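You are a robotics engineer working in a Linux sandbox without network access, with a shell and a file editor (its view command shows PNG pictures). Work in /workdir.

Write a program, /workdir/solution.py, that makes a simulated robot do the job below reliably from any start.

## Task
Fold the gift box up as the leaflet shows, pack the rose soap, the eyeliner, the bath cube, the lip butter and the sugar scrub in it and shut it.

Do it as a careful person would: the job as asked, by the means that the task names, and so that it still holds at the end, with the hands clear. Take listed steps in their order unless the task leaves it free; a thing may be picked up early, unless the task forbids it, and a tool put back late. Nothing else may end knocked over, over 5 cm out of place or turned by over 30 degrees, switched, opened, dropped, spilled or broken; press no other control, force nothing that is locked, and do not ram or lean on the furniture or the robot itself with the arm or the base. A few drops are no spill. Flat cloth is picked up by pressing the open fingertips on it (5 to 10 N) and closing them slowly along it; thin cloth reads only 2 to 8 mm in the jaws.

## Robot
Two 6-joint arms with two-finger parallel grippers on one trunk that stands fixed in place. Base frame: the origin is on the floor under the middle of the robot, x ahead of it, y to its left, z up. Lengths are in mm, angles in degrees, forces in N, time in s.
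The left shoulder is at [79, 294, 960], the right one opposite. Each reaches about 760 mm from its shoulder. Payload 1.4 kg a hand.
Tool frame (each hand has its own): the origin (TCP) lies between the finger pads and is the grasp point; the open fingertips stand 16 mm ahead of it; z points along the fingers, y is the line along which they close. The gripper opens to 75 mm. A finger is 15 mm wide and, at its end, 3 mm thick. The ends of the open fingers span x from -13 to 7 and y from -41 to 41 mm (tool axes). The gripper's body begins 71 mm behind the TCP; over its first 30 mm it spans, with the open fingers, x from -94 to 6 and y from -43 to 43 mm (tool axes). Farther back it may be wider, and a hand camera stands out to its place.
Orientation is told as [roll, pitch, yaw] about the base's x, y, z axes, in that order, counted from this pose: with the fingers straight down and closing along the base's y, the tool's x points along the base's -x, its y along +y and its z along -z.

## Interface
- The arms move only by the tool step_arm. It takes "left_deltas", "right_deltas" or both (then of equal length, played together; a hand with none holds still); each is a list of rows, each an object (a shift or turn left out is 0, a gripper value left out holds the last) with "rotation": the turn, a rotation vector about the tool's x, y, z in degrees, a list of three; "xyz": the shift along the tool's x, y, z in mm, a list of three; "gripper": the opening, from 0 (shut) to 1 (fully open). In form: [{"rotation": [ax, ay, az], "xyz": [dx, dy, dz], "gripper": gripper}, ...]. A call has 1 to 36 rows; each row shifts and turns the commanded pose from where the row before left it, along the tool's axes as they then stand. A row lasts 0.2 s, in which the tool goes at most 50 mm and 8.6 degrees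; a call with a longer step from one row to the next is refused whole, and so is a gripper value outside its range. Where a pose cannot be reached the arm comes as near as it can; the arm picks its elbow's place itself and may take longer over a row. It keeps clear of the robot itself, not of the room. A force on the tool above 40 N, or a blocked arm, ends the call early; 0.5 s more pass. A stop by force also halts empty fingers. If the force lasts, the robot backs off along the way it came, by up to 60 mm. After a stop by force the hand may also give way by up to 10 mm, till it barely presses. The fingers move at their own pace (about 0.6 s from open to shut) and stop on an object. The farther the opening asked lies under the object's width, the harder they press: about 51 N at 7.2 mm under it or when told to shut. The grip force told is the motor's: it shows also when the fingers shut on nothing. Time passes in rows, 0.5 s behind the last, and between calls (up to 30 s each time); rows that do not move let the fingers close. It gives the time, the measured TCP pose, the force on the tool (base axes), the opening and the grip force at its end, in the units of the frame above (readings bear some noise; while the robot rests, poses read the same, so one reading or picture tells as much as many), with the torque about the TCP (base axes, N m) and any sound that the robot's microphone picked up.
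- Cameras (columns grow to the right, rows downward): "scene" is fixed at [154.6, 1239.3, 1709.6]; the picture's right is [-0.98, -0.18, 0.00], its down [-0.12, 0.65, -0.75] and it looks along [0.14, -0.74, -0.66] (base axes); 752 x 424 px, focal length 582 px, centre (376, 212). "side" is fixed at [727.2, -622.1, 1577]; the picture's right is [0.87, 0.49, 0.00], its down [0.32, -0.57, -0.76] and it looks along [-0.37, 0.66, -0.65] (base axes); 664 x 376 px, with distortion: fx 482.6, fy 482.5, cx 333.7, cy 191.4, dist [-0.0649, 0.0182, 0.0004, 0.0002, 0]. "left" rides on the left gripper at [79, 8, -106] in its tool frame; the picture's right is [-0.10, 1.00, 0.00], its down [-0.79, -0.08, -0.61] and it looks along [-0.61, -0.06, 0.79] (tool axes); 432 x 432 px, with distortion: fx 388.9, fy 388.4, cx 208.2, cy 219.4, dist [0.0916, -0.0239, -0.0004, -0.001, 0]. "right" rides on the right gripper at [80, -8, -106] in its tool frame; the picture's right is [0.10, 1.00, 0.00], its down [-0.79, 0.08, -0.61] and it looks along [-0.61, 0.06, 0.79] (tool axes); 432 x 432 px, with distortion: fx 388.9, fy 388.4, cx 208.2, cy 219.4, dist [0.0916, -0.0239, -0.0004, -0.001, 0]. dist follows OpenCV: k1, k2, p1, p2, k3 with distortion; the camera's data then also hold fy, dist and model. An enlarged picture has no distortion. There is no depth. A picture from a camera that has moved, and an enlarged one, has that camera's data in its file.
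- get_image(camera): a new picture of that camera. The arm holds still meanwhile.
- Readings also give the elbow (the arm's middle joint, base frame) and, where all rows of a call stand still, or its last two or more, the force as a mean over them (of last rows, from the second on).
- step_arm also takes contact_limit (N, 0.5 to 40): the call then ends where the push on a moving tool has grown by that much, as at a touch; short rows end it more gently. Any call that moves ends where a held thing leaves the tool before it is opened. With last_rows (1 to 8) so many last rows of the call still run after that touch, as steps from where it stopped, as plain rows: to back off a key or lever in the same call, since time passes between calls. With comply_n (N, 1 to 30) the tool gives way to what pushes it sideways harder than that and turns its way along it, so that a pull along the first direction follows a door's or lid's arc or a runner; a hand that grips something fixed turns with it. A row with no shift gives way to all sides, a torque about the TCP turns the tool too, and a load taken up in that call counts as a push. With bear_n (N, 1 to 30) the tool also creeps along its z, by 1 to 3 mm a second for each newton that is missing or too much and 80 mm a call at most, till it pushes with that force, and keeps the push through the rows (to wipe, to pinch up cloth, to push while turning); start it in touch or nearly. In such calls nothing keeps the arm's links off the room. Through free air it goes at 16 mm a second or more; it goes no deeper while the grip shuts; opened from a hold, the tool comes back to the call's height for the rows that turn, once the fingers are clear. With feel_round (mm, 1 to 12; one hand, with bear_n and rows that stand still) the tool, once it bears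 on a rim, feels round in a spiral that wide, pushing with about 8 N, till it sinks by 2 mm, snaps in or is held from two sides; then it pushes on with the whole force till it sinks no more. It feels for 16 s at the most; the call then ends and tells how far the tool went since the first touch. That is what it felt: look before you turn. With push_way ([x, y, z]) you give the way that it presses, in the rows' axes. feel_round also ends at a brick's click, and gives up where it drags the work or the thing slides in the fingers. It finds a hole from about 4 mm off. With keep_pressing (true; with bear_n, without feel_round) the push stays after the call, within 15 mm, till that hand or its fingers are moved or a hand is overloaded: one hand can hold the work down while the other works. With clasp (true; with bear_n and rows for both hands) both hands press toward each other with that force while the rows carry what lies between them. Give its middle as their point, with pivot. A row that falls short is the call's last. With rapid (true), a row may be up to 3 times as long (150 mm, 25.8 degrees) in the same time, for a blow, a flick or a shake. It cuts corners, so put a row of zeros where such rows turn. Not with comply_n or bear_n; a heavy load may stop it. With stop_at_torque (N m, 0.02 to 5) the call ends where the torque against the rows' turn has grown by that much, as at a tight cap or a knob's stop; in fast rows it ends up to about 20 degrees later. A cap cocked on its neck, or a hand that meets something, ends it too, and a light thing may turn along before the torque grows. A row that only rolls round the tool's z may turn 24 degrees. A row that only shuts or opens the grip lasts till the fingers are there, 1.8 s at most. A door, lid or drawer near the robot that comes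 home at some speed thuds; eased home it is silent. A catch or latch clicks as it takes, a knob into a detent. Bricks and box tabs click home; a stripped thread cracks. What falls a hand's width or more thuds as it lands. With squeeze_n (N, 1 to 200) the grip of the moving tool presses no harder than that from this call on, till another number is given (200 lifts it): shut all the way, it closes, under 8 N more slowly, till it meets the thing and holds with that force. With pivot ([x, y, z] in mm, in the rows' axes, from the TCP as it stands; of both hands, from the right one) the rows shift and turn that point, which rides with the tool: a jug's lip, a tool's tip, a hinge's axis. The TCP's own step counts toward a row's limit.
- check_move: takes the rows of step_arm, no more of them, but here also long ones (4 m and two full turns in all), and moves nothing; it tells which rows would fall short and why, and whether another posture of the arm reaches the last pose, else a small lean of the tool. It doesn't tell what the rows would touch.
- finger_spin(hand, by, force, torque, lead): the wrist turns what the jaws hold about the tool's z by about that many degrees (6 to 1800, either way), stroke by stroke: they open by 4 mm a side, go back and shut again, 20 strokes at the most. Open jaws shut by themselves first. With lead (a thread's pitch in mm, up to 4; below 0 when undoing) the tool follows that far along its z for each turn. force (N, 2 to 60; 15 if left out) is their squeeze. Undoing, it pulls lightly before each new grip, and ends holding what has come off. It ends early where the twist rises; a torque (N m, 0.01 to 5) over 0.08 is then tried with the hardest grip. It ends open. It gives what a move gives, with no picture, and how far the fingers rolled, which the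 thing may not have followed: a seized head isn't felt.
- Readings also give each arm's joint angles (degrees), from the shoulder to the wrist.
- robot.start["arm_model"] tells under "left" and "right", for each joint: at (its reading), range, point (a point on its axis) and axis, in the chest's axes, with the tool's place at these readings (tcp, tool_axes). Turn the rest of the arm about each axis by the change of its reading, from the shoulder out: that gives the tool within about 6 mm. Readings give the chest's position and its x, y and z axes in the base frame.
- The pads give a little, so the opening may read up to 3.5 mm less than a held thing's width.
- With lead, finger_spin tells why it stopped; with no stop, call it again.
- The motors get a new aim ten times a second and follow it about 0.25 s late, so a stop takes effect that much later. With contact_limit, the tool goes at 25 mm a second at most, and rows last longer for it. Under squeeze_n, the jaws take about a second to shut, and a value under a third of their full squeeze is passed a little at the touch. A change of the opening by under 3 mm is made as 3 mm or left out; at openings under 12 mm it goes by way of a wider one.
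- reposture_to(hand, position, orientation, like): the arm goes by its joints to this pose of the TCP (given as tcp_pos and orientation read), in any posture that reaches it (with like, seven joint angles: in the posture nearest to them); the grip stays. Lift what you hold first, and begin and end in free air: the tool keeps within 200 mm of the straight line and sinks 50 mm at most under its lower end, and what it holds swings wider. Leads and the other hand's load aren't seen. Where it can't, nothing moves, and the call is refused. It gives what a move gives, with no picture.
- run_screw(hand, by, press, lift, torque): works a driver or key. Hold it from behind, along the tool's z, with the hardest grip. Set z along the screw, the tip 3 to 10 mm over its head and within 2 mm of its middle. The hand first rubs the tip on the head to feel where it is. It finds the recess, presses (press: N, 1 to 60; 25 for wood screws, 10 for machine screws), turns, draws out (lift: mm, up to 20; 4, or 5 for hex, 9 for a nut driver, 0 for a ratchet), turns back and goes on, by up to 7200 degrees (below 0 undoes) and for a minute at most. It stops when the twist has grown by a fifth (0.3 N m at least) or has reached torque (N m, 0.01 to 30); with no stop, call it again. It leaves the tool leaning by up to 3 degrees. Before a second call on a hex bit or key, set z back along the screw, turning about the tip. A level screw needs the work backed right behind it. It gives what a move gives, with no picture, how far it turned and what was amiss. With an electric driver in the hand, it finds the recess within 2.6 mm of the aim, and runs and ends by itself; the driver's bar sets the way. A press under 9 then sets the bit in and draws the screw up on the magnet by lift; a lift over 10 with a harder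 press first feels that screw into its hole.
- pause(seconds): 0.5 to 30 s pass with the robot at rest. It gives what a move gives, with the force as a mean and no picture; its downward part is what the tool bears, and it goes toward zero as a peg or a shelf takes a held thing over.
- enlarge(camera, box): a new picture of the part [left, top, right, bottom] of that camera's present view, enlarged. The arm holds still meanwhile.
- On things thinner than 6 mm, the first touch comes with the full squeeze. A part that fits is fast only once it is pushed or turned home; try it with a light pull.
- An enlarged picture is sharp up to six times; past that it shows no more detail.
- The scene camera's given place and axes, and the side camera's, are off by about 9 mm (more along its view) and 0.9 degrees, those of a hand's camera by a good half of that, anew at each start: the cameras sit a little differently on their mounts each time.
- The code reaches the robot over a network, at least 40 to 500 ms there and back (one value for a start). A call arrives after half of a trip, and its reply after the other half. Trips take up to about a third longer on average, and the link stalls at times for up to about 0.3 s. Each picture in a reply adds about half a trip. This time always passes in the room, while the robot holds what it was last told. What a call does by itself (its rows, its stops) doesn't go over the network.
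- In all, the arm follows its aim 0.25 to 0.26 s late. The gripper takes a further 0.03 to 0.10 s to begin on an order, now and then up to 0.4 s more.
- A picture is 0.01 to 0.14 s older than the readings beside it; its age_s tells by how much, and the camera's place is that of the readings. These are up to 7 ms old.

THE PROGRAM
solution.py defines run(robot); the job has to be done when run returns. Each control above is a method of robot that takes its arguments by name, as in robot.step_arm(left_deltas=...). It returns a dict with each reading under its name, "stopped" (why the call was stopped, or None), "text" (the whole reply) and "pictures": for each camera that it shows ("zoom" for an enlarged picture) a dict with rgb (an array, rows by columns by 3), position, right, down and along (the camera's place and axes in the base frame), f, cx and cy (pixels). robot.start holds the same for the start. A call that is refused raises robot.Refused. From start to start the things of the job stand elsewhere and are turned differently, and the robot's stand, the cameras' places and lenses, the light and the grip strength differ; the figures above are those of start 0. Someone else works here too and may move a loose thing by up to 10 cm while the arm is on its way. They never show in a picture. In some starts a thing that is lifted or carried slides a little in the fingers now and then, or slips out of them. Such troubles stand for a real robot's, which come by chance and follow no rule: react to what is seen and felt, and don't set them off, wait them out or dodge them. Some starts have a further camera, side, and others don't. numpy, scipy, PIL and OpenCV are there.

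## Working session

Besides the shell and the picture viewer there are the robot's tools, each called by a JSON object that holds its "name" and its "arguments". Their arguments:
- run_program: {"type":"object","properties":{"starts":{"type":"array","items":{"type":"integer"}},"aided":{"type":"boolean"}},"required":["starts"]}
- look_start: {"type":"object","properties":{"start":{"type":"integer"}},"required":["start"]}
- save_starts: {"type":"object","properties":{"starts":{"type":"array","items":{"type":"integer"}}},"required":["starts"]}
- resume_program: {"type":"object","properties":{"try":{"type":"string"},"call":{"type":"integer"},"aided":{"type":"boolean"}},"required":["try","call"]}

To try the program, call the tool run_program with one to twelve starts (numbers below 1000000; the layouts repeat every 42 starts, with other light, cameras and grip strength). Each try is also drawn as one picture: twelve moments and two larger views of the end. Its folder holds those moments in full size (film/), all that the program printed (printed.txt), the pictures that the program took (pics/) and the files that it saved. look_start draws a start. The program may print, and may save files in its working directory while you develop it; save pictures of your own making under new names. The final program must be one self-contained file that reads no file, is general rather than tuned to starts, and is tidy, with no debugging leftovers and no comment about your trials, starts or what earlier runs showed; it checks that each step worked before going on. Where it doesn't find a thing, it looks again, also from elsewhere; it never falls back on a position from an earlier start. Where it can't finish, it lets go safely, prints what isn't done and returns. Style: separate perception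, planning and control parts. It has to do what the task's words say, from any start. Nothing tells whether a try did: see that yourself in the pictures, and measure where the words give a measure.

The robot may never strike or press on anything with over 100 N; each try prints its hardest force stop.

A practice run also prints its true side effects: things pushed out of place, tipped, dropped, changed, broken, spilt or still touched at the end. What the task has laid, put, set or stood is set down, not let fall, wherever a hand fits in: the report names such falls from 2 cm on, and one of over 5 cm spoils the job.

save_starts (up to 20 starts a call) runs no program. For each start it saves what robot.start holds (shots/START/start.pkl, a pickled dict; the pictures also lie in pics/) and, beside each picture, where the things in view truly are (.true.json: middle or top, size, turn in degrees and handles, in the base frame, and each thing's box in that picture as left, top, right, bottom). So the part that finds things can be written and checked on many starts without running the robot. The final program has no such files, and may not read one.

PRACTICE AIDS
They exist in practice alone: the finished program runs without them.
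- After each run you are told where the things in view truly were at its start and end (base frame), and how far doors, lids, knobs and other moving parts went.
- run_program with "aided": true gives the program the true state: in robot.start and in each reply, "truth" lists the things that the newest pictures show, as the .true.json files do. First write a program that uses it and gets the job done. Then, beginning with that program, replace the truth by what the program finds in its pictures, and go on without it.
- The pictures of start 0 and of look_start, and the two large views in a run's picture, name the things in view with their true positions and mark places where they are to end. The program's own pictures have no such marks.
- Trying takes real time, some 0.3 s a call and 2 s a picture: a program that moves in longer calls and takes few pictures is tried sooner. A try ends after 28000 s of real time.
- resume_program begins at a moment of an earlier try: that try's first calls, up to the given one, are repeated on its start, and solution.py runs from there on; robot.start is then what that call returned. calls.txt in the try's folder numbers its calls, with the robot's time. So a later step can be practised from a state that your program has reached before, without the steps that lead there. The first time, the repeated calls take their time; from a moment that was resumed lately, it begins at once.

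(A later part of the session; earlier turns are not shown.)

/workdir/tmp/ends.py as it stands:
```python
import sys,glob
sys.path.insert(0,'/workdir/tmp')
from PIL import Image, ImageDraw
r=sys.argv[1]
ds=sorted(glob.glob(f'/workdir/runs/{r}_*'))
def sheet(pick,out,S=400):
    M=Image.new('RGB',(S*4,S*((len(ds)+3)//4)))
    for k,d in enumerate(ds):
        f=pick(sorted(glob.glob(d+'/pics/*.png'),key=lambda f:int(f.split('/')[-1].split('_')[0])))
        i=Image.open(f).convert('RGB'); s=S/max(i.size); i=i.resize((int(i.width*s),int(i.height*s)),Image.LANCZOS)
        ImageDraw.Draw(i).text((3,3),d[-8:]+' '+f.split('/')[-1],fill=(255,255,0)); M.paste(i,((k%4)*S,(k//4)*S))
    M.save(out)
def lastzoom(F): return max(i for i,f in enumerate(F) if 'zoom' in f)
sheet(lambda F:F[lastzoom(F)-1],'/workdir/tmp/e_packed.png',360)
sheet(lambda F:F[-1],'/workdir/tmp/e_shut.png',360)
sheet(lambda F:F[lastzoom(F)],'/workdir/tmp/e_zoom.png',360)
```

View /workdir/tmp/e_packed.png

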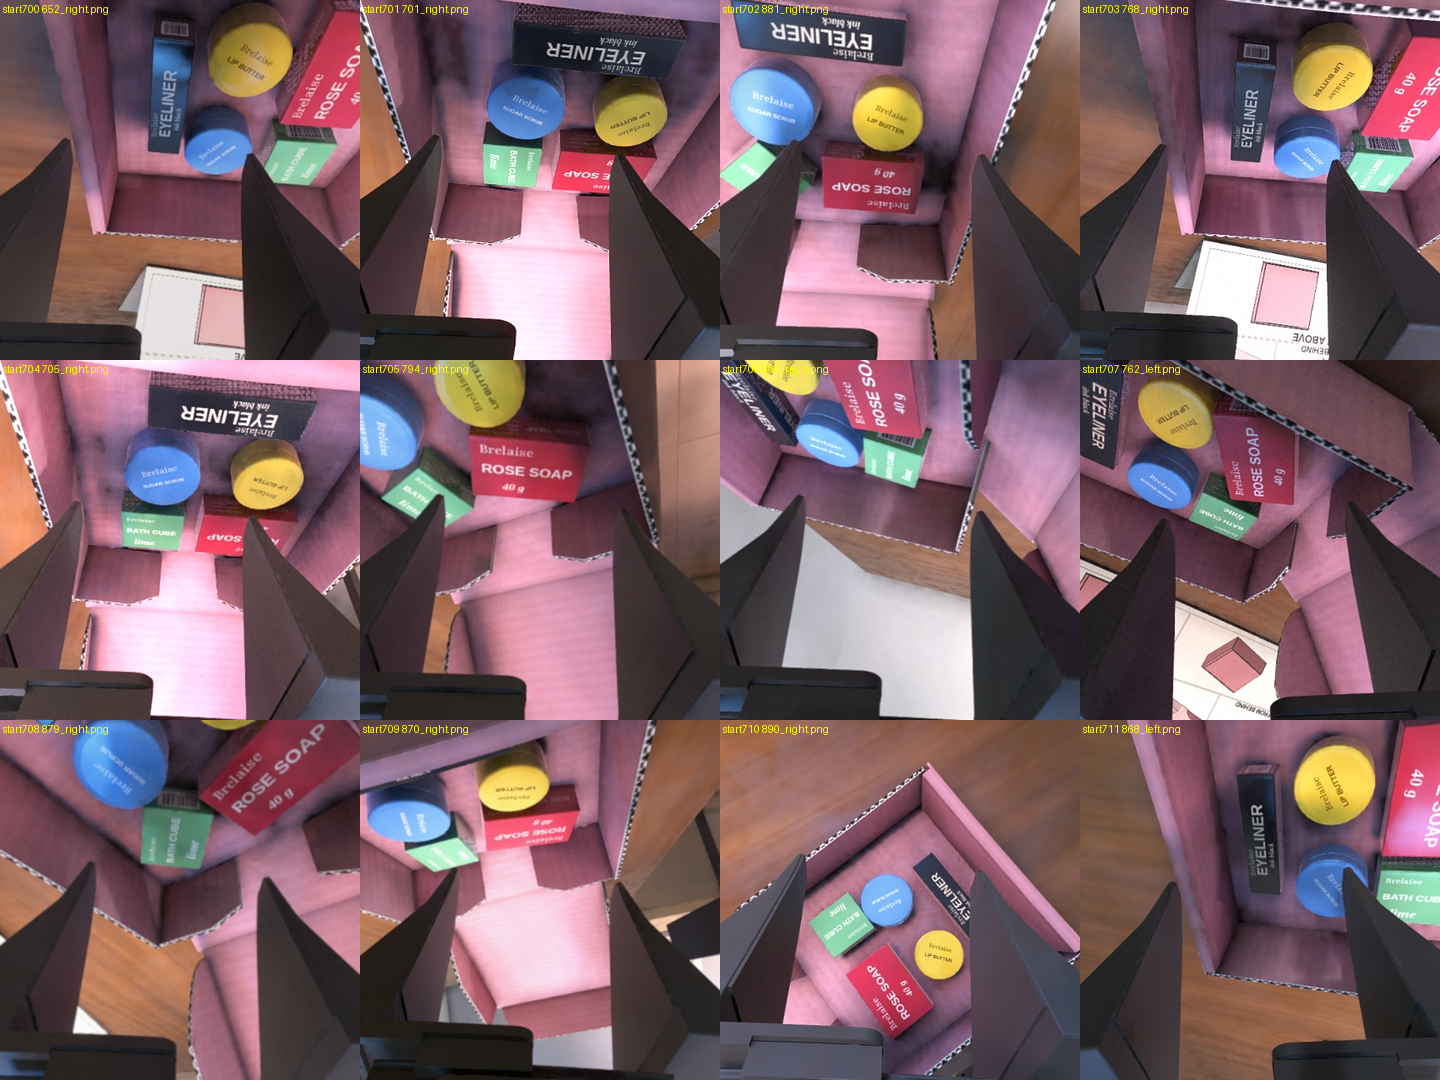

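View /workdir/tmp/e_shut.png

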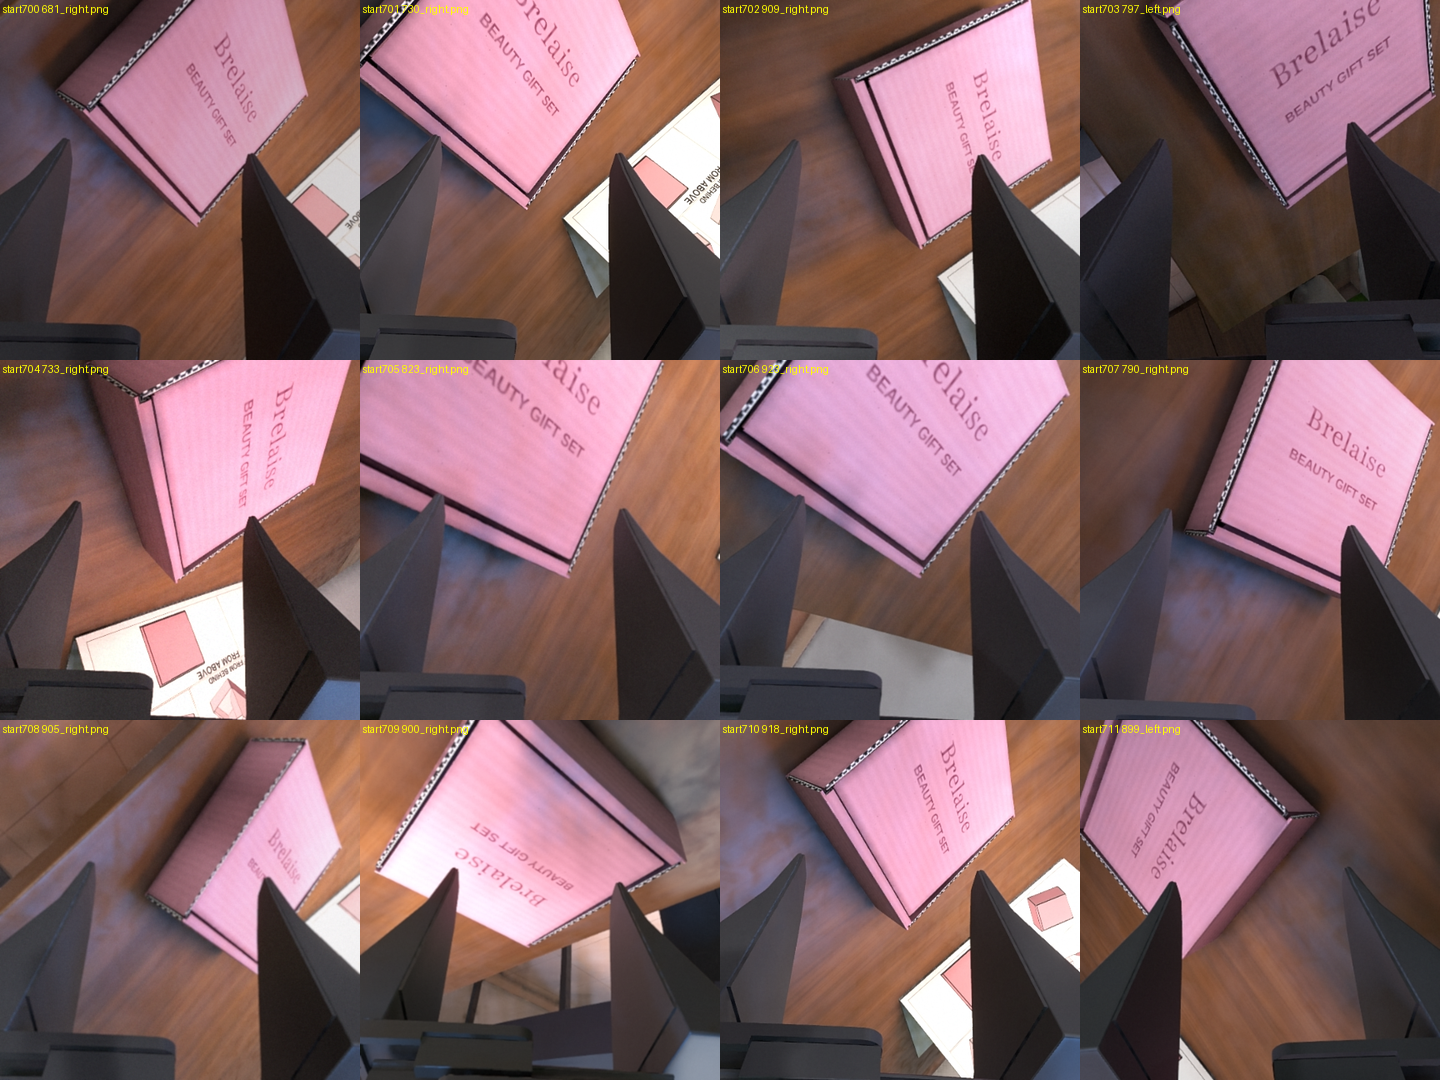

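View /workdir/tmp/e_zoom.png

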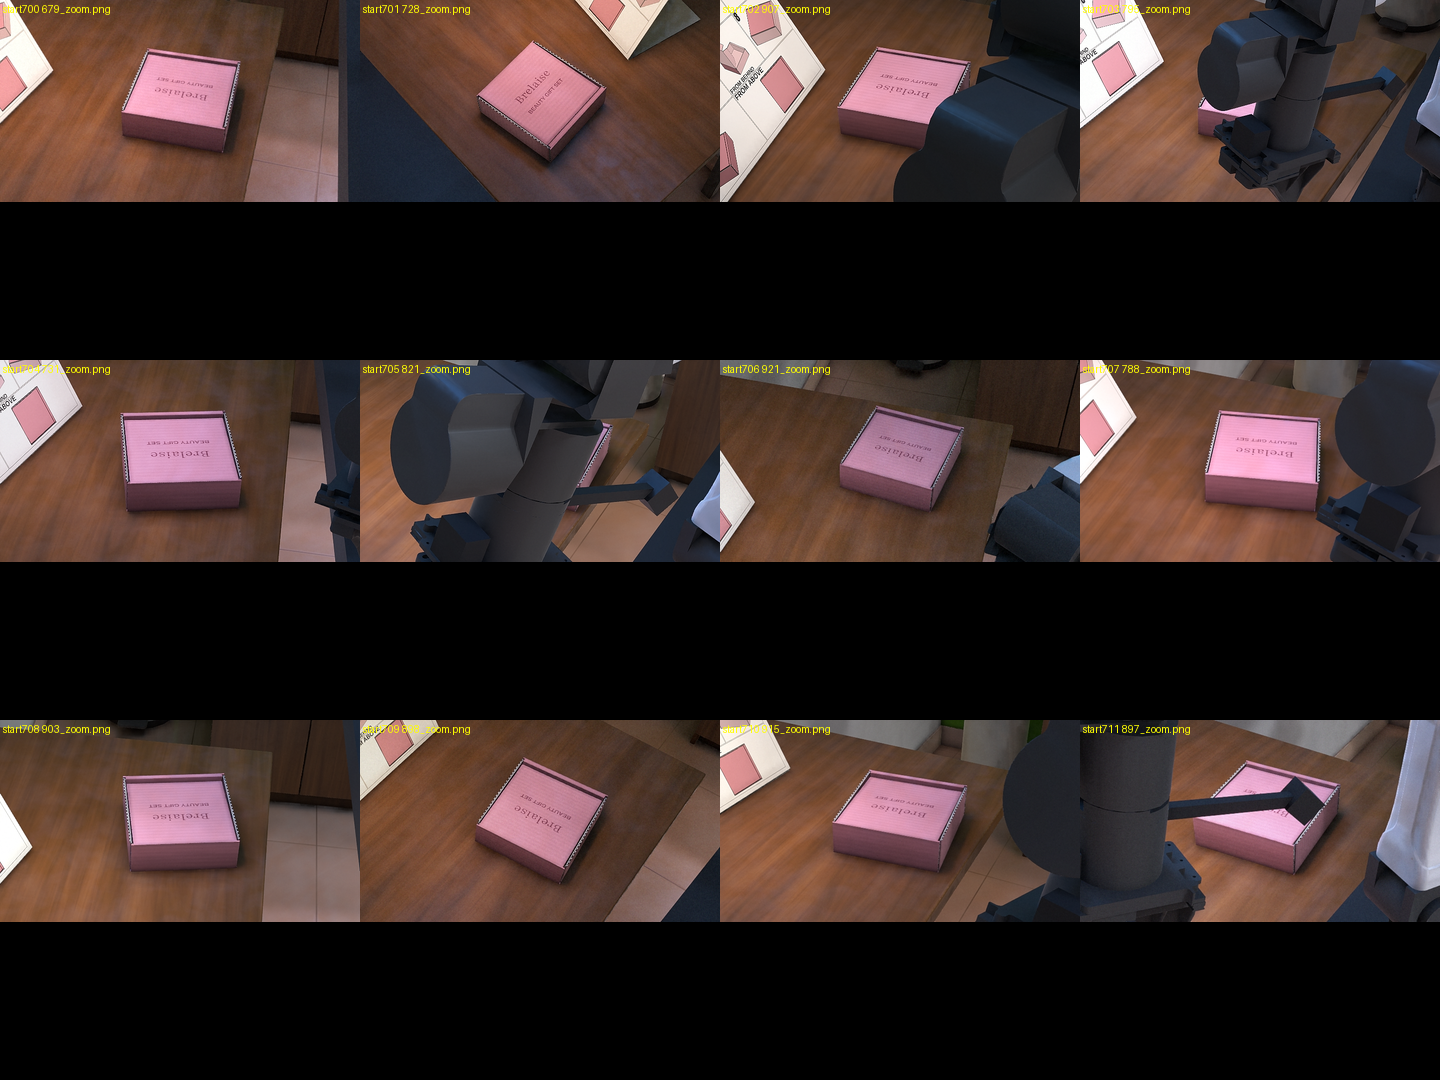

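```bash
cd /workdir && head -5 runs/064_start700/calls.txt; for d in runs/064_*; do echo "== $d"; grep -i "stop\|thud" $d/calls.txt | cut -c1-200 | head -8; done | head -80
```

```text
1 0.2 s get_image
2 0.6 s get_image
3 1.0 s get_image
4 1.4 s get_image
5 7.5 s step_arm
== runs/064_start700
== runs/064_start701
== runs/064_start702
== runs/064_start703
== runs/064_start704
== runs/064_start705
== runs/064_start706
== runs/064_start707
== runs/064_start708
== runs/064_start709
== runs/064_start710
== runs/064_start711
```

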